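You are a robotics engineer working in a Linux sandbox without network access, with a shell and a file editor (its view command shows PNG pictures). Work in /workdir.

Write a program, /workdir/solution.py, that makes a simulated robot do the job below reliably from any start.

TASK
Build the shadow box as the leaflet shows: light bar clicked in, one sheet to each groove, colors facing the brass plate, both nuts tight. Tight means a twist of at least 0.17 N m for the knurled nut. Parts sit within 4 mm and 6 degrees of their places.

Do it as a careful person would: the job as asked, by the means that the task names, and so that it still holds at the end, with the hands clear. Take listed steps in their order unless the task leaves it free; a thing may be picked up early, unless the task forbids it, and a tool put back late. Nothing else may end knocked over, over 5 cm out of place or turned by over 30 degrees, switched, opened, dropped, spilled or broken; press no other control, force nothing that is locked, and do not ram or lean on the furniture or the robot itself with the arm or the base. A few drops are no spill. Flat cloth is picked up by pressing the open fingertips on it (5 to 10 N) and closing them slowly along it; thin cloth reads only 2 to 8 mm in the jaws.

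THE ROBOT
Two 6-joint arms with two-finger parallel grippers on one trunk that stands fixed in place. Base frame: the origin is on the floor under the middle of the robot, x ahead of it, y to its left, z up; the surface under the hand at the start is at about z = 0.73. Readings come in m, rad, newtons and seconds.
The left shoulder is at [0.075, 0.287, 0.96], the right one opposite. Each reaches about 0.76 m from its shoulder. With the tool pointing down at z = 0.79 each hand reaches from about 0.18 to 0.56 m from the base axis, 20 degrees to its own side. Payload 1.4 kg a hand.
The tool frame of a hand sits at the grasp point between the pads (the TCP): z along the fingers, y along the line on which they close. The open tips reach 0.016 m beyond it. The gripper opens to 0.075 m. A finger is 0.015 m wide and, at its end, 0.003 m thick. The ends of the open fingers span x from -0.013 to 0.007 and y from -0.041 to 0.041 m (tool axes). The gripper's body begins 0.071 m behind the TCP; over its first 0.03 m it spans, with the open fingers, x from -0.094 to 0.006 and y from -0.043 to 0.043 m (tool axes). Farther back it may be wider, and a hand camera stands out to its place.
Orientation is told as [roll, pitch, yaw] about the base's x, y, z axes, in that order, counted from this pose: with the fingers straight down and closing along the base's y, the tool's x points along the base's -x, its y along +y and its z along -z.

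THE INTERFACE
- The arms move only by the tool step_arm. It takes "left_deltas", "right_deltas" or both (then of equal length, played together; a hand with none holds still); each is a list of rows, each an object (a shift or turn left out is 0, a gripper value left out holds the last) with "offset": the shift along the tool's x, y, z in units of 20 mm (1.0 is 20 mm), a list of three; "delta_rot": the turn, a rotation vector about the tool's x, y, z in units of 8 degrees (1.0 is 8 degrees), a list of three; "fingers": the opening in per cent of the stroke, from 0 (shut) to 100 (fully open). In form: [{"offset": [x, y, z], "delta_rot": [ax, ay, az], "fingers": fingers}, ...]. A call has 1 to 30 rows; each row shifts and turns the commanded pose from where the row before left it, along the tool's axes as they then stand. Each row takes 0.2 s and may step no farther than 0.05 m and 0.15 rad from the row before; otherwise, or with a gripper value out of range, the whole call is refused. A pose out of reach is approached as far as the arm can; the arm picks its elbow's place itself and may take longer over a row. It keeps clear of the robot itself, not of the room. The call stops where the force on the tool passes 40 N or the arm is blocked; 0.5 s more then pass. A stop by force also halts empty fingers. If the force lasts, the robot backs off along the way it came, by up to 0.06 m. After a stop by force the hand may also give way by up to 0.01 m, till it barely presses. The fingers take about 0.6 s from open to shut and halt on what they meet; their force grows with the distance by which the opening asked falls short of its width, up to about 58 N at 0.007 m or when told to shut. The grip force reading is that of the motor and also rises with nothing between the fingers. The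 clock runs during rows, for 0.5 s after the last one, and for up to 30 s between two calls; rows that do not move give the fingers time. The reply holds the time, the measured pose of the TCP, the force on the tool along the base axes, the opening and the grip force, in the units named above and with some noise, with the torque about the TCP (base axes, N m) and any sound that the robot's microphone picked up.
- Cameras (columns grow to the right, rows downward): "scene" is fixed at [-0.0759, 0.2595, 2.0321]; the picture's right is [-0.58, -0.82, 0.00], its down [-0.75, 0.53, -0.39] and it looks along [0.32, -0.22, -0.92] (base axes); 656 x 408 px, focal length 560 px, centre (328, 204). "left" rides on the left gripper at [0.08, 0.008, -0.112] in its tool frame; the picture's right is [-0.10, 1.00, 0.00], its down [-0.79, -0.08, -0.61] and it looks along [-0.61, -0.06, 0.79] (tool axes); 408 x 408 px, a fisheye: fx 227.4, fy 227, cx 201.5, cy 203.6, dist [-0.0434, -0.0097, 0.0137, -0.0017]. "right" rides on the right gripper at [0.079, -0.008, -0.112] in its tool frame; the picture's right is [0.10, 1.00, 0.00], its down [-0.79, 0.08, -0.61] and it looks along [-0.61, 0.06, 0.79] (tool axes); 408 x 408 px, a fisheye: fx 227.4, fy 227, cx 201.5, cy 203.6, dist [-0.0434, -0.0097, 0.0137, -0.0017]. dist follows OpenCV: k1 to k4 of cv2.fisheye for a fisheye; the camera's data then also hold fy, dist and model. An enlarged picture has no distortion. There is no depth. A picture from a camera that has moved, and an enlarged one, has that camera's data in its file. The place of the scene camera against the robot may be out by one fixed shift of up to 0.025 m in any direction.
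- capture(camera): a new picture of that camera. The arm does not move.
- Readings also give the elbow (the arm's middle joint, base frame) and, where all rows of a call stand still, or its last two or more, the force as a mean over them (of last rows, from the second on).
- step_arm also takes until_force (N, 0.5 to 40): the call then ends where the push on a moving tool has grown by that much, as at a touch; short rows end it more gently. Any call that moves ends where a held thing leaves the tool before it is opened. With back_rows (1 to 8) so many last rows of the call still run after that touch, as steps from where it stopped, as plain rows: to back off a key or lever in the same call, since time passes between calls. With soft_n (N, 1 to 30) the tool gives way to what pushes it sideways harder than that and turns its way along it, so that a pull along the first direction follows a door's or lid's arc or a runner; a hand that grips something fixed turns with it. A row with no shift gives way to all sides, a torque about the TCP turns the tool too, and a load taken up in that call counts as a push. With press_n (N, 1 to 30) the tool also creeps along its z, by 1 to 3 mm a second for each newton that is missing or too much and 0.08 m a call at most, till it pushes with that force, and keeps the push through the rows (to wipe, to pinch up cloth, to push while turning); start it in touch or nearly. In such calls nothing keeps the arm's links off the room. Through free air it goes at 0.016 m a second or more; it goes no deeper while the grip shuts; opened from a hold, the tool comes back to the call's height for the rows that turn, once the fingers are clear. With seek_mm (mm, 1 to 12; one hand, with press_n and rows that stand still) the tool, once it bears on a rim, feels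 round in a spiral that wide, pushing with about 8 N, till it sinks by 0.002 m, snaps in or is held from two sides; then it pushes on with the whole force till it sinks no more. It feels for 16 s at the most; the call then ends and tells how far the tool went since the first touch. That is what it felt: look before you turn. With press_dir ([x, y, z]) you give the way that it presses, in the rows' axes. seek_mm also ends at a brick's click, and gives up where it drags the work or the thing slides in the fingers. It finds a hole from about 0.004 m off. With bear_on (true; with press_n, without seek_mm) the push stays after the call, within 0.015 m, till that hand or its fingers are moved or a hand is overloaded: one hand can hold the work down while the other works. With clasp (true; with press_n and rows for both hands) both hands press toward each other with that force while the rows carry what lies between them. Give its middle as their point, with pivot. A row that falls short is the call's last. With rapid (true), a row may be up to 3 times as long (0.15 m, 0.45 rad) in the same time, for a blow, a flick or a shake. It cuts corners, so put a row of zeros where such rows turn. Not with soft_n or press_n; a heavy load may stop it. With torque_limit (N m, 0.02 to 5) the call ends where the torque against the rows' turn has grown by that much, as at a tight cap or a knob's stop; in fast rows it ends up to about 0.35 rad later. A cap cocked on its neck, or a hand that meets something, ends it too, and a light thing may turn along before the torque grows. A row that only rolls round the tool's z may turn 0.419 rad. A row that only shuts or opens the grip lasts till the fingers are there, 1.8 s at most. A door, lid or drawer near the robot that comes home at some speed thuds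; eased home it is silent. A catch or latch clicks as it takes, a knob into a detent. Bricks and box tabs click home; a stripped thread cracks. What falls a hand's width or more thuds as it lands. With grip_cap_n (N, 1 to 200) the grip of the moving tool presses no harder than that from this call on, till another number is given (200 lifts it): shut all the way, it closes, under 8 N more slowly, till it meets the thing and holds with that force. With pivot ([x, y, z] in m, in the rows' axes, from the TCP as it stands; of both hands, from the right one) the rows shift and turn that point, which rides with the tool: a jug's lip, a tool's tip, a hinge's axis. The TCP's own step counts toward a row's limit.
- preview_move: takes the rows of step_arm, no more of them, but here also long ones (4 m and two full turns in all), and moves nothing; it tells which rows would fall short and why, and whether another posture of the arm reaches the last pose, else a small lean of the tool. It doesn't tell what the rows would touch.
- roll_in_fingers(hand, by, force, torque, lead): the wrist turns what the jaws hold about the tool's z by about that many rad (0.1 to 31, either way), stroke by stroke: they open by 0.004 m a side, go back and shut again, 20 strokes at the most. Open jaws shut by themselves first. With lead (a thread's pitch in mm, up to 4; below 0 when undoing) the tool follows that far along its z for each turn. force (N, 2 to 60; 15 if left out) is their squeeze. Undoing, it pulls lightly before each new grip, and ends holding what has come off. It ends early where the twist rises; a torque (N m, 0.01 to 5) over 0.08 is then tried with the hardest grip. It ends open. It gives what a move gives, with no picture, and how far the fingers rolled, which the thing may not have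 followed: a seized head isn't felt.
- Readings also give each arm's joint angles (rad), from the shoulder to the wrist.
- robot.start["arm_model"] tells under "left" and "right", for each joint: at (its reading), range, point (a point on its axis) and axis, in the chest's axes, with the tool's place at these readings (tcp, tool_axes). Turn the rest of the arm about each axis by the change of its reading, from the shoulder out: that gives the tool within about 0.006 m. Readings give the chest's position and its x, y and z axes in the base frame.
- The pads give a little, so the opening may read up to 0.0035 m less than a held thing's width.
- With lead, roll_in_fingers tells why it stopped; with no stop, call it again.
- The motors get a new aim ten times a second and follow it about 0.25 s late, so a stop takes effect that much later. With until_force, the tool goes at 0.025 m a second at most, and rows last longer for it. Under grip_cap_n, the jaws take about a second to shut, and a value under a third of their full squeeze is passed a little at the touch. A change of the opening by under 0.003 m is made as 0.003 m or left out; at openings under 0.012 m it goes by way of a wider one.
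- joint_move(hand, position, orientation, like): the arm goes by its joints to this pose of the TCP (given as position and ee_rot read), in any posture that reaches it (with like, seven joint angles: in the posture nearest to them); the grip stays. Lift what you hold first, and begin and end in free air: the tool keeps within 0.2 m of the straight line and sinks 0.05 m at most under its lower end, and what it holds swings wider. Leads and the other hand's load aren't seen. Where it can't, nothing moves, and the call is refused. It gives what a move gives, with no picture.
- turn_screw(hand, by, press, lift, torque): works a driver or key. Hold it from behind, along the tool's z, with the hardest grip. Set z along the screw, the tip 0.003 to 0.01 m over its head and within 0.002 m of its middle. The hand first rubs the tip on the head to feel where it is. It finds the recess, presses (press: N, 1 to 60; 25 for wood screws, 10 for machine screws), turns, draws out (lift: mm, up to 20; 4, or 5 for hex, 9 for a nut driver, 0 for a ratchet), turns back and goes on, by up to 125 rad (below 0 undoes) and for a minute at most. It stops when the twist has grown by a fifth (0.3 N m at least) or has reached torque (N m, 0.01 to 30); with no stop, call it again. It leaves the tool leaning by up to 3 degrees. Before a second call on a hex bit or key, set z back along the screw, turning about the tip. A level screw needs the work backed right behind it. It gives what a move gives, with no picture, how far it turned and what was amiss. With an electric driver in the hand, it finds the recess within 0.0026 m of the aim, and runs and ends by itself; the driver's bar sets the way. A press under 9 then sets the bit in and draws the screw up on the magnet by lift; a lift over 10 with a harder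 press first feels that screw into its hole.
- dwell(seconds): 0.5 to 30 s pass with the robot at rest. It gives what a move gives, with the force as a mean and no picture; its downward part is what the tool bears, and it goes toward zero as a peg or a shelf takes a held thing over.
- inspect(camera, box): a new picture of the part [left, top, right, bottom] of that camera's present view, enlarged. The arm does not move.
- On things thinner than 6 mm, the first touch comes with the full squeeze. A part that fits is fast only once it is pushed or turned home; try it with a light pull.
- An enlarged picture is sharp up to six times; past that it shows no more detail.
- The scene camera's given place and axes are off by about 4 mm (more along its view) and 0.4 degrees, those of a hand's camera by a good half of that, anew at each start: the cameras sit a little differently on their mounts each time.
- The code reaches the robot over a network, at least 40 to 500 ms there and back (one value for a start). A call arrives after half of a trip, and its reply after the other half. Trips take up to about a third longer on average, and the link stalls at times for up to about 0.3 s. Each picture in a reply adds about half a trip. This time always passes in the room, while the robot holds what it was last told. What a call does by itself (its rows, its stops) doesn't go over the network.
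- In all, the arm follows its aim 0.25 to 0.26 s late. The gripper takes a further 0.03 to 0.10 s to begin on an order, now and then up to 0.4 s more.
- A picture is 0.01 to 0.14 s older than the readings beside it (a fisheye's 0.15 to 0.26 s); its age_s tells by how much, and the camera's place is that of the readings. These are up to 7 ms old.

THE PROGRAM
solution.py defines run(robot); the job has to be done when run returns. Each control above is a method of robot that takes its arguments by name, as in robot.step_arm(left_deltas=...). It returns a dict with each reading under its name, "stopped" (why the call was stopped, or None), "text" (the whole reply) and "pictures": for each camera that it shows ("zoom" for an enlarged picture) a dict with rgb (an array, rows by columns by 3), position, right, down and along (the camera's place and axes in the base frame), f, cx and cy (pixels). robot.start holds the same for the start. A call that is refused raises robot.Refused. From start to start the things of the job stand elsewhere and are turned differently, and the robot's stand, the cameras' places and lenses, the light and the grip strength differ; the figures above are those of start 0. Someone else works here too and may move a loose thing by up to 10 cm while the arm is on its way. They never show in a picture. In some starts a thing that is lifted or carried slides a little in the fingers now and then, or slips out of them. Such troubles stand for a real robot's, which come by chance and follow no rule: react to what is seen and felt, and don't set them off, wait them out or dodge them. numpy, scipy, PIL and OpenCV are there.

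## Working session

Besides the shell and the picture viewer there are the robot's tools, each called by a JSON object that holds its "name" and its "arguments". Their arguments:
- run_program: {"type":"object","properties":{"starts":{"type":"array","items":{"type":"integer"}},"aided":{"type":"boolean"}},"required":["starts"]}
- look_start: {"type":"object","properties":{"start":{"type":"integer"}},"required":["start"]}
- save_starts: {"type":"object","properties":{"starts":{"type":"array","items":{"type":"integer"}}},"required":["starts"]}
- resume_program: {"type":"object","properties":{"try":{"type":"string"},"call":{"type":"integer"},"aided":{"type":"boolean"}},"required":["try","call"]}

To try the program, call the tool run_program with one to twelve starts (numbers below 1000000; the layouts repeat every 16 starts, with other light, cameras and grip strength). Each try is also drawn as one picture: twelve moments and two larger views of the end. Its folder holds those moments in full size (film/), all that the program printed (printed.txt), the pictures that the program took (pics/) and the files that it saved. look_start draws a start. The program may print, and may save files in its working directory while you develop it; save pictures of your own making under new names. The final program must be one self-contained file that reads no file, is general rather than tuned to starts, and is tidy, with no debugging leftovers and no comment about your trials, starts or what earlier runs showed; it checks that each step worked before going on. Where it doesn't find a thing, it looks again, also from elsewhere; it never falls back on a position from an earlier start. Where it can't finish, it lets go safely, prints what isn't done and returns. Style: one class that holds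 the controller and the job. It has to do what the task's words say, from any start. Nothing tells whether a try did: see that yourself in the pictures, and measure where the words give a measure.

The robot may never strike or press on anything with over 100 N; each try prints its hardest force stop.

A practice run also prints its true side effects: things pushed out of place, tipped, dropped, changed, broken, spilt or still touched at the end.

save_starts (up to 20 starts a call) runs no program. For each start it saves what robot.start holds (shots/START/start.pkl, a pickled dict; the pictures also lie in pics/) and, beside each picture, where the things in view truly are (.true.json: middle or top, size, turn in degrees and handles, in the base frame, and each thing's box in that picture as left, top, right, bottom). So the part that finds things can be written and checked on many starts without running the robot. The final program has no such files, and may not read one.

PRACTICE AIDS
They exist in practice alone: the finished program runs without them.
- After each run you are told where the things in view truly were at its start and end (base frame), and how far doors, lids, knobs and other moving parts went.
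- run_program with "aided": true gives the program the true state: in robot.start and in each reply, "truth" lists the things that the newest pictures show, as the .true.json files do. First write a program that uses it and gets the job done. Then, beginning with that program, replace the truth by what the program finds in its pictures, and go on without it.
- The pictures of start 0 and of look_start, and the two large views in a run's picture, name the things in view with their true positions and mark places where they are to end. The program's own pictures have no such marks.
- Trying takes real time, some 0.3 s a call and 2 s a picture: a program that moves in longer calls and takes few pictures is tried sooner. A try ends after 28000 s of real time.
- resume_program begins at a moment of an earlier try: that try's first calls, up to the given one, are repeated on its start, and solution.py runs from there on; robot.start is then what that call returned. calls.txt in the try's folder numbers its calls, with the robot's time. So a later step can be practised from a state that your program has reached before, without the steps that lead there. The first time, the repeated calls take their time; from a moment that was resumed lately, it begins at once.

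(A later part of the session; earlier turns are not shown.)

```bash
cd /workdir && cat src/c_vision.py src/d_filter.py
```

```text
# ---------------------------------------------------------------- pictures

def project(picture, points):
    """Pixels of points given in the camera's frame."""
    if "dist" in picture:
        radius = np.hypot(points[..., 0], points[..., 1]) + 1e-12
        angle = np.arctan2(radius, points[..., 2])
        scale = angle * np.polyval([*picture["dist"][::-1], 1], angle ** 2) / radius
    else:
        scale = 1 / np.maximum(points[..., 2], 1e-6)
    focal = picture["f"], picture.get("fy", picture["f"])
    return points[..., :2] * scale[..., None] * focal + (picture["cx"], picture["cy"])


def in_picture(picture, pixels, border=3):
    size = np.array(picture["rgb"].shape[1::-1])
    inside = ((pixels > border) & (pixels < size - border)).all(-1)
    if "dist" in picture:
        inside &= np.linalg.norm(pixels - size / 2, axis=-1) < 0.53 * size[0]
    return inside


def pick(image, pixels):
    grid = (pixels - 0.5).astype(np.float32)
    return cv2.remap(image, grid[..., 0], grid[..., 1], cv2.INTER_LINEAR,
                     borderMode=cv2.BORDER_REPLICATE)


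def tint(colours):
    """Colours as points that lie the closer together the more alike they look."""
    red, green, blue = np.moveaxis(np.asarray(colours, np.float32), -1, 0)
    total = red + green + blue + 30
    return np.stack([(red - green) / total, (green - blue) / total, 0.08 * np.log(total)], axis=-1)


def likeness(colours, wanted):
    tolerance = 0.035 + 0.2 * np.linalg.norm(tint(wanted)[:2])
    return np.exp(-0.5 * ((tint(colours) - tint(wanted)) ** 2).sum(-1) / tolerance ** 2)


def edge_fields(view):
    """For eight courses, how clearly an edge of that course passes near each pixel."""
    slopes = np.stack([cv2.Sobel(view, -1, 0, 1), cv2.Sobel(view, -1, 1, 0)], axis=-1) / 4
    brightness = view.mean(2) + 30
    fields = []
    for angle in np.arange(8) * np.pi / 8:
        across = slopes @ np.float32([-np.sin(angle), np.cos(angle)])
        along = slopes @ np.float32([np.cos(angle), np.sin(angle)])
        contrast = (np.linalg.norm(across, axis=2) - 2 * np.linalg.norm(along, axis=2)) / brightness
        contrast = cv2.GaussianBlur(contrast, (0, 0), 1).clip(0)
        field = cv2.dilate(contrast / (contrast + 0.08), np.ones((3, 3)))
        fields.append(cv2.GaussianBlur(field, (0, 0), 1))
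    return [field - 0.5 * cv2.blur(field, (25, 25)) for field in fields]


def template(form, rest):
    """A resting shape from above: marks on its edges, their courses, spots on it and round it."""
    upward = (form.edges[:, 6:12].reshape(-1, 2, 3) @ rest[2, :3]).max(1)
    edges = form.edges[upward > upward.max() - 0.01]
    starts, ends = carry(rest, edges[:, :3]), carry(rest, edges[:, 3:6])
    run = np.r_[0, np.cumsum(np.linalg.norm(ends - starts, axis=1))]
    places = np.interp((np.arange(120) + 0.5) / 120 * run[-1], run, range(len(run)))
    which = places.astype(int)
    courses = (ends - starts)[which]
    marks = starts[which] + (places - which)[:, None] * courses
    top, half = Z * np.median(marks[:, 2]), np.ptp(marks, axis=0) / 2
    spots = top + half * [(x, y, 0) for x in np.linspace(-0.7, 0.7, 6) for y in both(0.4)]
    rim = COMPASS * (half + 7 * MM)
    halo = [top + rim[k] + np.outer(np.linspace(-0.4, 0.4, 5), rim[k - 1]) for k in range(4)]
    return marks, np.arctan2(courses[:, 1], courses[:, 0]), spots, halo


def screened(points, eye, planes):
    """Which points a convex piece hides from the eye."""
    start = points @ planes[:, :3].T + planes[:, 3] + 0.25 * MM
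    slope = planes[:, :3] @ eye + planes[:, 3] + 0.25 * MM - start
    share = -start / np.where(abs(slope) < 1e-12, 1e-12, slope)
    enters = np.where(slope < 0, share, 0).max(1, initial=0)
    leaves = np.where(slope >= 0, share, 1).min(1, initial=1)
    return enters < leaves


def behind_trunk(points, eye):
    return np.any([screened(points, eye, planes) for planes in TRUNK.planes], axis=0)


def edge_profiles(picture, marks, reach):
    """Strength (0 to 1) and slope of colour steps across each mark, at half-pixel steps."""
    steps = np.arange(-2 * reach - 1, 2 * reach + 2) / 2
    across = marks.pixels[:, None] + steps[:, None] * marks.normals[:, None]
    along = marks.normals[:, None, ::-1] * (-1.5, 1.5)
    strips = [pick(picture["smooth"], across + k * along) for k in (-1, 0, 1)]
    strip = sum(strips) / 3
    change = strip[:, 2:] - strip[:, :-2]
    slope = np.linalg.norm(change, axis=2)
    askew = np.linalg.norm(strips[2] - strips[0], axis=2)[:, 1:-1] / 3
    contrast = (slope - askew - picture["grain"]) / (strip[:, 1:-1].mean(2) + 30)
    strength = np.clip(contrast / 0.07, 0, None)
    strength = strength / (1 + strength)
    strength[change.sum(2) * marks.tones[:, None] > 0] *= 0.3
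    peak = np.zeros_like(slope, bool)
    peak[:, 1:-1] = (slope[:, 1:-1] >= slope[:, 2:]) & (slope[:, 1:-1] > slope[:, :-2])
    return strength * peak * in_picture(picture, across[:, 1:-1], 1), slope


def nearest_edges(strength, slope, spread):
    """Distance to the likeliest edge across each mark, and that edge's strength."""
    steps = (np.arange(strength.shape[1]) - strength.shape[1] // 2) / 2
    best = (strength * np.exp(-0.5 * (steps / spread) ** 2)).argmax(1).clip(1, len(steps) - 2)
    rows = np.arange(len(best))
    before, middle, after = (slope[rows, best + k] for k in (-1, 0, 1))
    shift = (before - after) / np.minimum(2 * (before - 2 * middle + after), -1e-6)
    return steps[best] + shift.clip(-0.5, 0.5) / 2, strength[rows, best]


def shown_share(marks, which, hits=0.0, count=0.5):
    """The share of some marks that lie on edges, with so many hits in so many taken for granted."""
    due = np.maximum(marks.due, marks.hits)
    return (marks.hits[which].sum() + hits) / (due[which].sum() + count)


def all_round(marks):
    """How well the marks lie on edges, with each of the four sides counted alike."""
    outward = np.sign((marks.normals * (marks.pixels - marks.pixels.mean(0))).sum(1))
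    angles = np.arctan2(*marks.normals.T * outward)
    sides = np.round((angles - np.angle(np.exp(2j * angles).sum()) / 2) / (np.pi / 2)) % 4
    return np.mean([shown_share(marks, sides == k) for k in range(4)])


def likeliest_shift(strength, modes, rng):
    """Anneals a swarm over the uncertain directions; modes holds pixels per sigma."""
    sizes = np.sqrt((modes ** 2).mean(0))
    swarm = rng.normal(size=(1500, len(sizes))) * 1.3
    swarm[0] = 0
    middle, rows = strength.shape[1] // 2, np.arange(len(strength)) * strength.shape[1]
    blur = max(sizes[0] / 2.5, 1.2)
    while True:
        width = int(4 * blur) + 1
        field = strength.copy()
        for k in range(1, width):
            fade = np.exp(-0.5 * (k / 2 / blur) ** 2)
            np.maximum(field[:, k:], strength[:, :-k] * fade, out=field[:, k:])
            np.maximum(field[:, :-k], strength[:, k:] * fade, out=field[:, :-k])
        cells = (swarm @ modes.T * 2 + middle + 0.5).astype(int).clip(0, 2 * middle)
        scores = field.ravel()[cells + rows].mean(1) - 0.002 * (swarm ** 2).sum(1)
        elite = swarm[np.argsort(-scores)[:100]]
        if blur < 0.8:
            return elite[0]
        swarm = np.repeat(elite, 12, axis=0)
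        swarm += rng.normal(size=swarm.shape) * np.minimum(0.5 * blur / sizes, 0.6)
        swarm[:100] = elite
        blur /= 1.3


# ---------------------------------------------------------------- the job

# An arm's errors: joint zeros, sag per N m, its base, its camera's mount, and what is left.
ZERO, SAG, BASE, MOUNT, REST = (slice(6 * k, 6 * k + 6) for k in range(5))
REST_SPREAD = np.repeat([0.7 * MM, 0.2 * DEG], 3)
ARM_SPREAD = np.r_[np.array([1, 1, 1, 2.5, 2.5, 2.5]) * DEG,
                   np.array([0.01, 0.1, 0.15, 0.6, 0.6, 0.01]) * DEG,
                   np.repeat([5 * MM, 0.6 * DEG], 3), np.repeat([2 * MM, 0.25 * DEG], 3), REST_SPREAD]
ARM_STRAY = ARM_SPREAD * np.repeat([0.1, 0.1, 0.1, 0, 2], 6)
# What makes an arm lag its aim, in the order of lag_terms.
OFFSET, WEIGHT = slice(6, 12), slice(14, 15)
LAG_SPREAD = np.r_[np.full(6, 0.3), np.repeat([1.5 * MM, 0.25 * DEG], 3), 0.04, 0.04, 0.5]
LAG_DRIFT = np.r_[np.full(6, 0.02), np.repeat([0.5 * MM, 0.1 * DEG], 3), 0.005, 0.005, 0.02]
# The shares of a shape's edges that a picture has to show: to follow it, and to find it anew.
FOUND, LIKELY, SURE, CLEAR = 0.48, 0.56, 0.7, 0.75
# A nut's pitch, the twist that makes it tight, what the joints add to that, and the push on it.
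PITCH, TIGHT, WRIST_FRICTION, BEARING = 1 * MM, 0.17, 0.16, 10
AIM_SCATTER = np.repeat([0.5 * MM, 0.13 * DEG], 3)


def spread(x=0.05, y=0.05, z=0.05, roll=0.02, pitch=0.02, yaw=0.02):
    """Standard deviations of a pose, from millimetres and degrees."""
    return np.array([x * MM, y * MM, z * MM, roll * DEG, pitch * DEG, yaw * DEG])


class Setback(Exception):
    """A step has not worked; lost names the parts that may not be where they are thought to be."""

    def __init__(self, message, *lost):
        super().__init__(message)
        self.lost = lost


class ShadowBoxJob:
    def __init__(self, robot):
        self.robot = robot
        self.rng = np.random.default_rng(0)
        self.parts = {}
        self.furniture = {"table": [(-1, -2, 0), (2, 2, TABLE)],
                          "shelf": TRUNK.boxes[0],
                          "trunk": [(-0.3, -0.2, 0), (0.02, 0.2, 2)],
                          "chest": [(-0.3, -0.12, 0), (0.07, 0.12, 2)]}
        self.slid = dict.fromkeys(HANDS, 0.0)
        self.arms = {hand: SimpleNamespace(index=30 * k, errors=np.zeros(30), joints=None)
                     for k, hand in enumerate(HANDS)}
        self.covariance = np.diag(np.tile(ARM_SPREAD, 2) ** 2)
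        self.note(robot.start)
        self.lenses = {hand: robot.start["pictures"][hand] for hand in HANDS}
        for hand, arm in self.arms.items():
            arm.mount = inverse(arm.read) @ self.given_camera(self.lenses[hand])
            self.stand(arm)
            arm.lag, arm.trust = np.r_[np.ones(6), np.zeros(9)], np.diag(LAG_SPREAD ** 2)
        self.list_parts()

    # ------------------------------------------------------------ the model of the scene

    def list_parts(self):
        """Enters all parts, with the place where the search for each is to begin."""
        self.put("plinth", spot(0.38, 0, TABLE), spread(), form=PLINTH)
        for hand, form, racks in (("left", PAPER_TRAY, PAPER_RACKS), ("right", WOOD_TRAY, WOOD_RACKS)):
            self.put(TRAYS[hand], spot(0.39, 0.3 * HANDS[hand], TABLE, -np.pi / 2), spread(), form=form)
            for name, rack in zip(RACKED[hand], racks):
                self.put(name, spot(*np.array(rack) * MM, TRAY_FLOOR),
                         spread(2, 0.5, 0.2, 2.5, 0.1, 0.5), TRAYS[hand], SHEET)
        for hand, rack in zip(HANDS, SIDE_RACKS):
            self.put(hand + " side", spot(*np.array(rack) * MM, TRAY_FLOOR),
                     spread(1, 3, 0.2, 0.2, 1.5, 1), "paper tray", SIDE)
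        for name, form in LOOSE.items():
            self.put(name, spot(z=TRAY_FLOOR), spread(), "wood tray", form)
        self.missing, self.strayed, self.toppled = {*BASES, *LOOSE}, set(), set()

    def note(self, reply):
        """Takes in the readings; the farther an arm has gone, the less its last sight holds."""
        self.reply = reply
        for hand, arm in self.arms.items():
            angles = Rotation.from_euler("xyz", reply[hand + "_ee_rot"]).as_matrix()
            arm.read = frame(reply[hand + "_position"], angles @ DOWN)
            arm.gap = reply[hand + "_finger_gap"]
            arm.force = np.array(reply[hand + "_force"])
            joints = solve(hand, arm.read)
            if arm.joints is not None:
                self.fade(arm, np.exp(-0.01 - np.linalg.norm(joints - arm.joints) / 0.8))
            arm.joints = joints

    def fade(self, arm, kept):
        rest = np.arange(30)[REST] + arm.index
        arm.errors[REST] *= kept
        self.covariance[rest] *= kept
        self.covariance[:, rest] *= kept
        self.covariance[rest, rest] += REST_SPREAD ** 2 * (1 - kept ** 2)

    @staticmethod
    def given_camera(picture):
        axes = np.array([picture["right"], picture["down"], picture["along"]]).T
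        return frame(picture["position"], Rotation.from_matrix(axes).as_matrix())

    def put(self, name, pose, doubt, parent=None, form=None):
        """Enters a part anew, at a pose in its parent's frame: a part, a hand or the room."""
        if name not in self.parts:
            self.parts[name] = SimpleNamespace(index=len(self.covariance), form=form)
            self.covariance = np.pad(self.covariance, (0, 6))
        part = self.parts[name]
        part.pose, part.parent = pose, parent
        own = np.arange(6) + part.index
        self.covariance[own] = self.covariance[:, own] = 0
        self.loosen(name, doubt)

    def loosen(self, name, doubt):
        """Adds doubt to a part's pose: in its own axes set level, or in the tool's if it is held."""
        part, up = self.parts[name], self.where(name)[2, :3]
        level = spin(unit(np.cross(Z, up)) * np.arccos(up[2].clip(-1, 1)))
        modes = adjoint(inverse(part.pose) if part.parent in HANDS else level) * doubt
        own = slice(part.index, part.index + 6)
        self.covariance[own, own] += modes @ modes.T

    def true_tool(self, hand, joints):
        """Where the tool truly is at these readings, and how that follows from the errors."""
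        arm, base = self.arms[hand], frame(shoulder(hand))
        torques = gravity_torques(*chain(hand, joints))
        points, axes, tool = chain(hand, joints + arm.errors[ZERO] + arm.errors[SAG] * torques)
        tool = base @ nudge(arm.errors[BASE]) @ inverse(base) @ tool @ nudge(arm.errors[REST])
        slopes = np.zeros((6, len(self.covariance)))
        own = slopes[:, arm.index:arm.index + 30]
        own[:, ZERO] = np.c_[np.cross(points, axes), axes].T
        own[:, SAG] = own[:, ZERO] * torques
        own[:, BASE], own[:, REST] = adjoint(base), adjoint(tool)
        return tool, slopes

    def locate(self, name):
        """Pose of a part or a tool in the room, with its slopes along the filter's state."""
        if name is None:
            return np.eye(4), np.zeros((6, len(self.covariance)))
        if name in self.arms:
            return self.true_tool(name, self.arms[name].joints)
        part = self.parts[name]
        pose, slopes = self.locate(part.parent)
        pose = pose @ part.pose
        slopes[:, part.index:part.index + 6] = adjoint(pose)
        return pose, slopes

    def where(self, name):
        return self.locate(name)[0]

    def camera(self, hand):
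        arm = self.arms[hand]
        pose, slopes = self.locate(hand)
        pose = pose @ arm.mount @ nudge(arm.errors[MOUNT])
        slopes[:, arm.index:arm.index + 30][:, MOUNT] = adjoint(pose)
        return pose, slopes

    def state(self):
        return ({hand: arm.errors.copy() for hand, arm in self.arms.items()},
                {name: part.pose for name, part in self.parts.items()})

    def set_state(self, state, change):
        for hand, arm in self.arms.items():
            arm.errors = state[0][hand] + change[arm.index:arm.index + 30]
        for name, part in self.parts.items():
            part.pose = state[1][name] @ nudge(change[part.index:part.index + 6])

    # ------------------------------------------------------------ seeing

    def photo(self, hand, points=None, margin=8):
        """A picture from a hand, enlarged about these points if any are given."""
        if points is None:
            picture = self.robot.capture(camera=hand)["pictures"][hand]
        else:
            lens = self.lenses[hand]
            pixels = project(lens, carry(inverse(self.camera(hand)[0]), points))
            size = np.array(lens["rgb"].shape[1::-1])
            pixels = pixels.clip(0.08 * size, 0.92 * size)
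            middle = (pixels.min(0) + pixels.max(0)) / 2
            half = np.maximum(np.ptp(pixels, axis=0) / 2 + margin, 30)
            box = np.r_[middle - half, middle + half].clip(*np.outer((0.04, 0.96), np.tile(size, 2)))
            picture = self.robot.inspect(camera=hand, box=[int(v) for v in box])["pictures"]["zoom"]
        return self.develop(hand, picture)

    def develop(self, hand, picture):
        smooth = cv2.GaussianBlur(picture["rgb"].astype(np.float32), (0, 0), 0.6)
        grain = np.median(np.linalg.norm(smooth[:, 1:] - smooth[:, :-1], axis=2))
        return dict(picture, hand=hand, smooth=smooth, grain=0.5 * grain + 0.3)

    def in_sight(self, points, eye, gone=None):
        """Which points no part and no hand hides."""
        seen = np.ones(len(points), bool)
        for name, form in self.things().items():
            back = inverse(self.where(name))
            own, own_eye = carry(back, points), carry(back, eye)
            for planes in form.planes * (name != gone):
                seen[seen] = ~screened(own[seen], own_eye, planes)
        return seen

    def colours_at(self, picture, name, spots):
        """The colours of those spots on a part that a picture shows."""
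        camera, points = self.camera(picture["hand"])[0], carry(self.where(name), spots)
        pixels = project(picture, carry(inverse(camera), points))
        shown = self.in_sight(points, camera[:3, 3]) & in_picture(picture, pixels)
        return pick(picture["smooth"], pixels[None])[0, shown]

    def marks_on(self, picture, names):
        """Points along the parts' edges, and how surely the picture should show each."""
        camera = self.camera(picture["hand"])[0]
        found = []
        for number, name in enumerate(names):
            pose, edges = self.where(name), self.things()[name].edges
            to_camera = inverse(camera) @ pose
            rays = unit(inverse(to_camera)[:3, 3] - edges[:, :3])
            facing = np.c_[(edges[:, 6:9] * rays).sum(1), (edges[:, 9:12] * rays).sum(1)]
            outline = facing.prod(1) < 0
            shown = outline | (facing.min(1) > 0) & (edges[:, 12] == 0)
            ends = project(picture, carry(to_camera, edges[:, :6].reshape(-1, 2, 3)))
            lengths = np.linalg.norm(ends[:, 1] - ends[:, 0], axis=1)
            counts = np.round(np.minimum(lengths / 5, 150) + 0.15).astype(int) * shown
            which = np.repeat(np.arange(len(edges)), counts)
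            share = (np.arange(len(which)) - (np.cumsum(counts) - counts)[which] + 0.5) / counts[which]
            edges, course = edges[which], edges[which, 3:6] - edges[which, :3]
            own = edges[:, :3] + share[:, None] * course
            found.append(np.c_[carry(pose, own), own, unit(course), edges[:, 6:9] + edges[:, 9:12],
                               edges[:, 13] * outline[which], np.full(len(own), number)])
        table = np.vstack(found)
        ahead = carry(inverse(camera), table[:, :3])
        table = table[in_picture(picture, project(picture, ahead)) & (ahead[:, 2] > 0.01)]
        table = table[self.in_sight(table[:, :3], camera[:3, 3])]
        return SimpleNamespace(own=table[:, 3:6], course=table[:, 6:9], outward=table[:, 9:12],
                               tone=table[:, 12], part=table[:, 13].astype(int), names=names,
                               due=np.where(behind_trunk(table[:, :3], camera[:3, 3]), 0.35, 1))

    def lay(self, picture, marks):
        """Lays the marks over the picture; slopes tells how the state shifts them crosswise."""
        camera, camera_slopes = self.camera(picture["hand"])
        count = len(marks.own)
        marks.pixels, marks.normals = np.zeros((2, count, 2))
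        marks.tones, marks.scales = np.zeros((2, count))
        marks.slopes = np.zeros((count, len(self.covariance)))
        for number, name in enumerate(marks.names):
            mine = marks.part == number
            pose, slopes = self.locate(name)
            points = carry(pose, marks.own[mine])
            pixels = project(picture, carry(inverse(camera), points))
            flow = np.stack([project(picture, carry(inverse(camera), points + 1e-5 * axis)) - pixels
                             for axis in np.eye(3)], axis=2) / 1e-5
            normals = unit(np.einsum("nij,nj->ni", flow, marks.course[mine] @ pose[:3, :3].T))
            normals = normals[:, ::-1] * (-1, 1)
            pull = np.einsum("ni,nij->nj", normals, flow)
            outward = (pull * (marks.outward[mine] @ pose[:3, :3].T)).sum(1)
            marks.pixels[mine], marks.normals[mine] = pixels, normals
            marks.tones[mine] = marks.tone[mine] * np.sign(outward)
            marks.scales[mine] = np.linalg.norm(pull, axis=1)
            marks.slopes[mine] = np.c_[pull, np.cross(points, pull)] @ (slopes - camera_slopes)

    def match(self, picture, names):
        """Fits the named parts to a picture and returns the fit, without taking it over."""
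        start, change = self.state(), np.zeros(len(self.covariance))
        values, vectors = np.linalg.eigh(self.covariance)
        root = vectors * np.sqrt(values.clip(0))
        fit = SimpleNamespace(start=start, change=change, covariance=self.covariance, quality=0.0,
                              first=0.0, likeness=0.0, evidence=-np.inf, count=0, surprise=0.0)
        marks = self.marks_on(picture, names)
        if len(marks.own) < 30:
            return fit
        self.lay(picture, marks)
        modes = marks.slopes @ root
        reach = int(min(3 * np.sqrt((modes ** 2).sum(1).max()) + 4, 90))
        _, sizes, ways = np.linalg.svd(modes, full_matrices=False)
        ways = ways[sizes > 0.5 * np.sqrt(len(modes))][:8]
        white = np.zeros(len(root))
        if len(ways):
            few = slice(None, None, len(modes) // 500 + 1)
            strength = edge_profiles(picture, marks, reach)[0]
            white = likeliest_shift(strength[few], modes[few] @ ways.T, self.rng) @ ways
        for number, slack in enumerate((3.0, 2.0, 1.5, 1.0, 1.0)):
            self.set_state(start, root @ white)
            if number in (0, 2):
                marks = self.marks_on(picture, names)
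            if len(marks.own) < 30:
                self.set_state(start, change)
                return fit
            self.lay(picture, marks)
            noise = np.hypot(0.35, 0.12 * MM * marks.scales)
            offsets, strength = nearest_edges(*edge_profiles(picture, marks, 7), 1.5 * slack * noise[:, None] / 0.5)
            modes, step = marks.slopes @ root, np.zeros(len(root))
            for _ in range(3):
                misses = (offsets - modes @ step) / (slack * noise)
                weights = strength / (1 + misses ** 2 / 2) ** 2 / (2.5 * noise) ** 2
                information = np.eye(len(root)) + modes.T @ (modes * weights[:, None])
                step = np.linalg.solve(information, modes.T @ (weights * offsets) - white)
            white = white + step
        misses = (offsets - modes @ step) / noise
        marks.hits = np.minimum(2 * strength, 1) * np.exp(-misses ** 2 / 4.5)
        fit.change, fit.covariance = root @ white, root @ np.linalg.solve(information, root.T)
        fit.first = shown_share(marks, marks.part == 0, 2, 4)
        fit.quality = min(shown_share(marks, marks.part >= 0), fit.first,
                          shown_share(marks, marks.part > 0, 10, 10) + 0.1)
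        fit.likeness = min(fit.quality, all_round(marks))
        form = self.things()[names[0]]
        if names[0] in self.strayed and form.colour == WALNUT:
            wood = likeness(self.colours_at(picture, names[0], form.skin), WALNUT)
            fit.likeness = min(fit.likeness, 0.4 + wood.sum() / (len(wood) + 1))
        fit.evidence = (marks.hits - 0.4 * marks.due).sum()
        fit.count, fit.surprise = len(misses), np.linalg.norm(white)
        fit.marks = marks
        self.set_state(start, change)
        return fit

    def adopt(self, fit):
        self.set_state(fit.start, fit.change)
        self.covariance = (fit.covariance + fit.covariance.T) / 2

    def match_astray(self, picture, names, strays=(), swing=0):
        """Like match, but for an arm and parts that are farther off, or a load that has swung."""
        state, covariance = self.state(), self.covariance.copy()
        own = np.arange(30) + self.arms[picture["hand"]].index
        self.covariance[own, own] += ARM_STRAY ** 2
        for name, doubt in strays:
            self.loosen(name, doubt)
        if swing:
            part = self.parts[names[0]]
            part.pose = about_tips(Y * swing * DEG) @ part.pose
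        fit = self.match(picture, names)
        self.set_state(state, 0 * fit.change)
        self.covariance = covariance
        return fit

    def see(self, picture, *names, strays=()):
        """Updates the model if the named parts are in a picture; strays tell how they may be off."""
        best = self.match(picture, names)
        held = bool(strays) and names[0] in self.load("left") + self.load("right")
        guesses = [([], 0)] + [([stray], 0) for stray in strays]
        guesses += [(strays[:1], way * swing) for swing in (7, 14, 21, 28) * held for way in both(1)]
        for stray, swing in guesses:
            if best.first < SURE if swing else best.quality < CLEAR:
                fit = self.match_astray(picture, names, stray, swing)
                best = fit if fit.quality > best.quality + 0.05 else best
        if best.quality >= FOUND:
            self.adopt(best)
        return best.quality >= FOUND

    def outline(self, name, margin=0.0):
        corners = carry(self.where(name), self.parts[name].form.corners)
        return np.vstack(corners + margin * COMPASS[:, None])

    def look(self, hand, *names, about=None, strays=()):
        """Takes an enlarged picture of parts and tells if they were found in it."""
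        picture = self.photo(hand, self.outline(names[0], 0.015) if about is None else about)
        return self.see(picture, *names, strays=strays)

    def sight_fingers(self, hand):
        """The fingertips show how the camera sits on its mount."""
        self.grip(hand, 0.03)
        self.look(hand, hand, about=carry(self.where(hand), [(0, -0.025, 0.016), (0, 0.025, -0.02)]))
```

```bash
cd /workdir && cat src/e_motion.py src/g_find.py
```

```text
    # ------------------------------------------------------------ moving

    def joints_for(self, hand, pose):
        """The readings at which the tool truly stands at this pose."""
        errors, base = self.arms[hand].errors, frame(shoulder(hand))
        plain = base @ inverse(base @ nudge(errors[BASE])) @ pose @ inverse(nudge(errors[REST]))
        joints = solve(hand, plain) - errors[ZERO]
        return joints - errors[SAG] * gravity_torques(*chain(hand, joints))

    def posture(self, hand, pose):
        """Like joints_for; at the wrist's limit the tool leans out about its tips or load's foot."""
        feet = [self.parts[name].pose[:3, 3] for name in self.load(hand)]
        pivot = frame(carry(pose, [*feet, TIP][0]))
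        axis = unit(np.cross(pose[:3, 3] - shoulder(hand), Z))
        for lean in np.arange(0, 10, 0.2) * DEG:
            joints = self.joints_for(hand, pivot @ spin(axis * lean) @ inverse(pivot) @ pose)
            if joints[3] < JOINT_HIGH[3] - 0.035:
                break
        if joint_room(joints) < -0.1:
            raise Setback(f"the {hand} arm does not reach there")
        return joints

    def reaches(self, hand, pose, room):
        return joint_room(self.joints_for(hand, pose)) > room

    def rows_to(self, hand, aim):
        arm = self.arms[hand]
        step = twist_of(inverse(arm.aim) @ aim)
        count = int(max(np.linalg.norm(step[:3]) / 0.049, np.linalg.norm(step[3:]) / 0.148)) + 1
        arm.aim = aim
        return [{"offset": list(turn(-step[3:] * k / count) @ step[:3] / count / 0.02),
                 "delta_rot": list(step[3:] / count / (8 * DEG))} for k in range(count)]

    def play(self, hand, path, free=True, push=0 * Z, **limits):
        """Passes through joint readings, one a row, leading the soft joints by what they lag."""
        arm, rows = self.arms[hand], []
        start = arm.joints
        pushes = np.linspace(arm.push, push, min(len(path), 3) + 1)[1:]
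        if free:
            arm.wish, arm.way = start, np.zeros(6)
        for count, joints in enumerate([*path, path[-1]]):
            arm.way, arm.wish = (arm.way + (joints - arm.wish) / 0.002).clip(-1, 1), joints
            arm.push = pushes[min(count, len(pushes) - 1)]
            give = screws(hand, joints)[:3].T @ arm.push / STIFFNESS
            aim = joints + lag_terms(hand, joints, arm.way, arm.anchor) @ arm.lag + give
            rows += self.rows_to(hand, chain(hand, aim.clip(JOINT_LOW - 0.05, JOINT_HIGH - 0.005))[2])
        for k in range(0, len(rows), 30):
            self.note(self.robot.step_arm(**{hand + "_deltas": rows[k:k + 30]}, **limits))
            if self.reply["stopped"] or "out of reach" in self.reply["text"]:
                self.lose_aim(hand)
                raise Setback(f"the {hand} arm has stopped: {self.reply['stopped'] or 'out of reach'}")
        if free:
            if np.linalg.norm((chain(hand, arm.wish)[2] - arm.read)[:3, 3]) > 12 * MM:
                if np.linalg.norm(arm.force) > 8:
                    raise Setback(f"something holds the {hand} arm back")
                arm.trust += np.diag(LAG_SPREAD ** 2)
            self.learn_lag(hand, np.linalg.norm(arm.joints - start))

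    def lose_aim(self, hand):
        """The robot has cut a move short, and aims the arm at about where it stands."""
        arm = self.arms[hand]
        self.stand(arm)
        self.unlearn(hand, OFFSET, 0.0, LAG_SPREAD[OFFSET] * np.repeat([2, 4], 3))
        if not self.reply["stopped"]:
            lag = lag_terms(hand, arm.joints, arm.way, arm.anchor) @ arm.lag
            arm.aim = chain(hand, arm.joints + lag)[2]

    @staticmethod
    def stand(arm):
        arm.aim, arm.anchor, arm.wish = arm.read, arm.read[:3, 3], arm.joints
        arm.way, arm.push = np.zeros(6), np.zeros(3)

    def unlearn(self, hand, terms, value, doubt):
        arm, terms = self.arms[hand], np.arange(len(LAG_SPREAD))[terms]
        arm.lag[terms] = value
        arm.trust[terms] = arm.trust[:, terms] = 0
        arm.trust[terms, terms] = doubt ** 2

    def learn_lag(self, hand, way_gone):
        """Each joint that has just slid shows how far it lags."""
        arm = self.arms[hand]
        moved = np.eye(len(arm.lag))
        moved[OFFSET, OFFSET] = adjoint(frame(arm.anchor - arm.read[:3, 3]))
        arm.lag, arm.trust, arm.anchor = moved @ arm.lag, moved @ arm.trust @ moved.T, arm.read[:3, 3]
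        slid = abs(arm.way) == 1
        terms = lag_terms(hand, arm.joints, arm.way, arm.anchor)[slid]
        surprise = (solve(hand, arm.aim) - arm.joints)[slid] - terms @ arm.lag
        scatter = terms[:, OFFSET] * AIM_SCATTER
        arm.trust += np.diag(LAG_DRIFT ** 2) * (0.2 + min(way_gone / 0.3, 2))
        expected = terms @ arm.trust @ terms.T + scatter @ scatter.T + np.eye(slid.sum()) * 0.0012 ** 2
        expected *= max(1, surprise @ np.linalg.solve(expected, surprise) / 15)
        gain = np.linalg.solve(expected, terms @ arm.trust).T
        arm.lag += gain @ surprise
        arm.trust -= gain @ terms @ arm.trust

    def glide(self, hand, *poses, pace=0.012, free=True, **options):
        """Moves the tool along straight lines; in contact it goes on from where it was told to be."""
        arm, path = self.arms[hand], []
        last = self.true_tool(hand, arm.joints if free else arm.wish)[0]
        for pose in poses:
            step = twist_of(inverse(last) @ pose)
            length = max(np.linalg.norm(step[:3]), 0.25 * np.linalg.norm(step[3:]), 1e-6)
            shares = np.linspace(0, 1, int(length / pace) + 2)[1:]
            if free and pose is poses[-1]:
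                easing = 1 - np.array([6, 3, 1.2, 0.3]) * MM / length
                shares = np.union1d(shares, easing[easing > 1 - shares[0]])
            path += [self.posture(hand, between(last, pose, share)) for share in shares]
            last = pose
        self.play(hand, path, free, **options)

    def swing(self, hand, *postures, pace=0.1):
        """Moves by the joints, starting and ending each leg gently."""
        path = [self.arms[hand].joints]
        for goal in postures:
            count = int(np.linalg.norm(goal - path[-1]) / pace) + 3
            speeds = np.minimum(np.minimum(np.arange(count) + 1, count - np.arange(count)), 3)
            path += list(path[-1] + np.outer(np.cumsum(speeds) / speeds.sum(), goal - path[-1]))
        self.play(hand, path[1:])

    def grip(self, hand, gap, **options):
        rows = [{"fingers": float(np.clip(gap / 0.075 * 100, 0, 100))}]
        self.note(self.robot.step_arm(**{hand + "_deltas": rows}, **options))
        return self.arms[hand].gap

    # ------------------------------------------------------------ finding

    def likely_poses(self, picture, form, rest, middle, reach):
        """Poses of a resting shape within reach of a point that suit a picture, best first."""
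        step, back = 1.5 * MM, inverse(self.camera(picture["hand"])[0])
        marks, courses, spots, halo = template(form, rest)
        span, rim = int(reach / step), int(np.linalg.norm(marks, axis=1).max() / step) + 8
        grid = (np.moveaxis(np.indices([2 * (span + rim) + 1] * 2), 0, -1) - span - rim) * step

        @lru_cache(maxsize=None)
        def layers(height):
            points = np.dstack([grid, np.full(grid.shape[:2], height * MM)]) + middle
            pixels = project(picture, carry(back, points))
            view, shown = pick(picture["smooth"], pixels), in_picture(picture, pixels, 4)
            colour = likeness(view, form.colour) if form.colour else 0
            return [layer * shown for layer in (*edge_fields(view), colour)]

        def mean(points, yaw, kinds=repeat(8)):
            cells = np.round(points @ turn(Z * yaw)[:2].T / step).astype(int) + rim
            return sum(layers(round(z / MM))[kind][i:i + 2 * span:2, j:j + 2 * span:2] / len(points)
                       for (i, j), z, kind in zip(cells, points[:, 2], kinds))

        yaws = np.arange(0, 360, 4) * DEG
        scores = np.array([mean(marks, yaw, np.round((courses + yaw) / np.pi * 8).astype(int) % 8)
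                           + mean(spots, yaw) - 0.6 * np.max([mean(side, yaw) for side in halo], 0)
                           for yaw in yaws])
        while True:
            k, i, j = np.unravel_index(scores.argmax(), scores.shape)
            yield spot(*middle + np.array([2 * i - span, 2 * j - span, 0]) * step, yaws[k]) @ rest
            alike = abs(np.sin(yaws - yaws[k])) * rim * step < 0.04
            scores[alike, max(i - 5, 0):i + 6, max(j - 5, 0):j + 6] = -1

    def suppose(self, hand, name, pose):
        """Enters a part where a hand's camera shows it, so that it shares that camera's error."""
        doubt = spread(7, 7, 6, 5, 5, 5) if name in self.strayed else spread(4, 4, 0.3, yaw=2.5)
        self.put(name, pose, spread(2.5, 12, 0.3, yaw=2.5) if self.parts[name].form is BAR else doubt)
        camera, slopes = self.camera(hand)
        ray, flow = (pose - camera)[:3, 3], adjoint(frame(-pose[:3, 3])) @ slopes
        mixing, index = np.eye(len(self.covariance)), self.parts[name].index
        shared = np.vstack([flow[:3] - np.outer(ray / ray[2], flow[2]), np.outer(Z, flow[5])])
        mixing[index:index + 6] += adjoint(frame(rotation=pose[:3, :3].T)) @ shared
        self.covariance = mixing @ self.covariance @ mixing.T

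    def either_way(self, hand, name, pose):
        """The better fit of a part to a close-up: at this pose, or turned half round.

        A sheet's outline is the same either way, so it is taken to face the robot as before.
        The bar's lamps repeat, so the bar is tried at several places along its length.
        """
        self.suppose(hand, name, pose)
        points, fits = self.outline(name, 0.02), []
        picture, middle = self.photo(hand, points), frame((points.min(0) + points.max(0)) / 2)
        shifts = np.arange(-20, 21, 5) * MM if self.parts[name].form is BAR else [0]
        for way, shift in product((0, np.pi), shifts):
            self.suppose(hand, name, middle @ spot(yaw=way) @ inverse(middle) @ pose @ spot(shift))
            if name not in SHEETS or self.where(name)[1, 0] < 0:
                fits.append(self.match(picture, self.woodwork(name)))
        return max(fits, key=lambda fit: fit.evidence)

    def woodwork(self, base, *but):
        """A part with the wooden parts that it bears."""
        return [base] + [name for name in self.load(base)
                         if self.parts[name].form.colour == WALNUT and name not in but]

    def ground(self, name, point):
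        """The height of the broad top that a part would stand on at a point, and whose it is."""
        tops = [(TABLE, None)]
        for other, form in self.things().items():
            if name not in BASES and other != name and other in (*BASES, "lid"):
                pose, (low, high) = self.where(other), form.boxes[0]
                if outside(carry(inverse(pose), point)[:2], low[:2], high[:2]) < 0:
                    tops.append((pose[2, 3] + high[2], other))
        return max(tops, key=lambda top: top[0])

    def taken(self, points, *but):
        """Tells for each point if some other thing is there."""
        return np.any([outside(carry(inverse(self.where(name)), points), *box) < 3 * MM
                       for name, form in self.things().items() if name not in but
                       for box in form.boxes], axis=0)

    def pick_out(self, hand, name, last, reach):
        """Searches a hand's view for a part about its last pose; returns the best fit."""
        form, middle = self.parts[name].form, np.r_[last[:2, 3], self.ground(name, last[:3, 3])[0]]
        picture = self.photo(hand, None if name in BASES else middle + reach * COMPASS)
        guesses = zip(*[self.likely_poses(picture, form, rest, middle, reach) for rest in form.rests])
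        settled, fits = lifted(last, middle[2] - carry(last, form.corners)[:, 2].min()), []
        leaning = [lifted(settled, 0.017) @ spin(form.along * angle * DEG)
                   for angle in (-33, 33, -55, 55) if name not in (*BASES, *LOOSE)]
        for poses in islice(linked([[settled, *leaning]], guesses), 11):
            for pose in poses:
                centre = carry(pose, form.boxes[0].mean(0))
                rise = self.ground(name, centre)[0] - middle[2]
                if name in BASES or not self.taken(centre + rise * Z, name):
                    fits.append(self.either_way(hand, name, lifted(pose, rise)))
            if any(fit.likeness > SURE + 0.1 * (name in self.strayed) for fit in fits):
                break
        return max(fits, key=lambda fit: fit.likeness, default=None)

    def hover(self, hand, point, yaw=90, back=0.03):
        """Holds a hand's camera high over a point, as near as the arm gets."""
        self.park(OTHER[hand])
        self.grip(hand, 0)
        for share, height, tilt in product(np.linspace(0, 0.6, 16), (1.0, 0.96), (-8, 2)):
            axes = pointing(-yaw * DEG * HANDS[hand], tilt * DEG)
            place = np.maximum(point + back * axes[:, 0], (0.25, -1, height))
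            pose = frame(place + share * (shoulder(hand) + 0.2 * X - place) * (1, 1, 0), axes)
            if self.reaches(hand, pose, 0.1):
                return self.travel(hand, pose)
        raise Setback(f"the {hand} arm does not reach there")

    def find(self, hand, name):
        """Looks down on a part's last place from several sides, ever more widely."""
        last, pose, parent = self.where(name), self.parts[name].pose, self.parts[name].parent
        for yaw, back, reach in ((90, 0.03, 0.16), (40, 0.03, 0.18), (90, 0.11, 0.26), (0, 0.05, 0.26)):
            with suppress(Setback):
                self.hover(hand, last[:3, 3], yaw, back)
            self.missing.discard(name)
            fit = self.pick_out(hand, name, last, reach)
            if fit and fit.likeness > LIKELY:
                self.adopt(fit)
                bearer = self.ground(name, self.outline(name).mean(0))[1]
                if bearer in TRAYS.values():
                    tilt = 2 if name in self.strayed else 0.02
                    self.attach(name, bearer, spread(1.5, 1.5, 0.3 + tilt, tilt, tilt, 1))
                self.toppled -= {name}
                self.toppled |= {name} if self.where(name)[2, 2] < 0.97 else set()
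                return
            self.put(name, pose, spread(), parent)
            self.missing.add(name)
        raise Setback(f"the {name} is not to be found")

    def find_front(self, hand, name):
        """Looks at a long side of a part, which shows which way it faces."""
        pose, form = self.where(name), self.parts[name].form
        along, (low, high) = pose[:3, :3] @ form.along, form.boxes[0]
        across, yaw = np.cross(Z, along) @ pose[:3, :3], np.arctan2(along[1], along[0]) / DEG
        spots = [(low + high) / 2 + (high - low) * (a * form.along + b * across)
                 for a in (-0.2, 0, 0.2) for b in both(0.52)]
        if not self.watch(hand, carry(pose, spots), np.c_[fan(yaw - 90, 60), fan(yaw + 90, 60)].ravel()):
            raise Setback(f"the front of the {name} is not to be seen", name)
        self.adopt(self.either_way(hand, name, pose))

    def find_trays(self):
        for hand, tray in TRAYS.items():
            if tray in self.missing:
                self.find(hand, tray)
                for name in LOOSE:
                    if name in self.missing and self.parts[name].parent == tray:
                        with suppress(Setback):
                            self.find(hand, name)

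    def nearer_hand(self, name):
        """The hand that is nearer to a part, a free one first."""
        y = self.where(name)[1, 3]
        return min(HANDS, key=lambda hand: len(self.load(hand)) - HANDS[hand] * y)

    def find_plinth(self):
        if "plinth" in self.missing:
            hand = self.nearer_hand("plinth")
            self.find(hand, "plinth")
            self.find_front(hand, "plinth")
            self.park(hand)

    def calibrate(self, hand):
        """Shows a hand the plinth from two sides, which tells how its arm errs."""
        views = 0
        for yaw in (90, 20, 55, 0):
            self.hover(hand, self.where("plinth")[:3, 3], yaw)
            fits = [self.match(self.photo(hand, self.outline("plinth", margin)), ["plinth"])
                    for margin in (0.05, 0.03, 0.01)]
            fit = max(fits, key=lambda fit: fit.likeness)
            if fit.likeness > LIKELY:
                self.adopt(fit)
            views += self.look(hand, "plinth")
            if views == 2:
                return
        raise Setback(f"the {hand} camera does not see the plinth", "plinth")

    def survey(self):
        """Finds all things, first the plinth, whose clear edges show best how the arms err."""
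        for hand in HANDS:
            self.sight_fingers(hand)
            self.park(hand)
        self.find("right", "plinth")
        self.calibrate("right")
        self.calibrate("left")
        self.find_trays()
        x, y, _ = self.middle = np.mean([self.where(tray)[:3, 3] for tray in TRAYS.values()], 0)
        self.furniture["leaflet"] = [(x + 0.225, y - 0.3, 0), (x + 0.5, y + 0.3, 1.0)]
        self.park_both()
        self.find_front(self.nearer_hand("plinth"), "plinth")

    def begin(self, name, hand=None):
        """Finds what is missing of the things that a step needs, and parks the other hand."""
        self.find_trays()
        self.find_plinth()
        if name in self.missing:
            self.find(self.nearer_hand(name), name)
        if hand:
            self.park(OTHER[hand])

    def sort_sheets(self, hand):
        """Tells the sheets in a tray apart by their colours."""
        names, misfits = RACKED[hand], []
        self.watch(hand, np.vstack([carry(self.where(name), SHEET_BORDER) for name in names]), fan(0, 45))
        for name in names:
            picture = self.photo(hand, self.outline(name))
            self.see(picture, name)
            colours = self.colours_at(picture, name, SHEET_BORDER)
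            misfits.append([-likeness(colours, SHEETS[other]).sum() for other in names])
        order = linear_sum_assignment(misfits)[1]
        self.parts.update(zip([names[k] for k in order], [self.parts[name] for name in names]))
```

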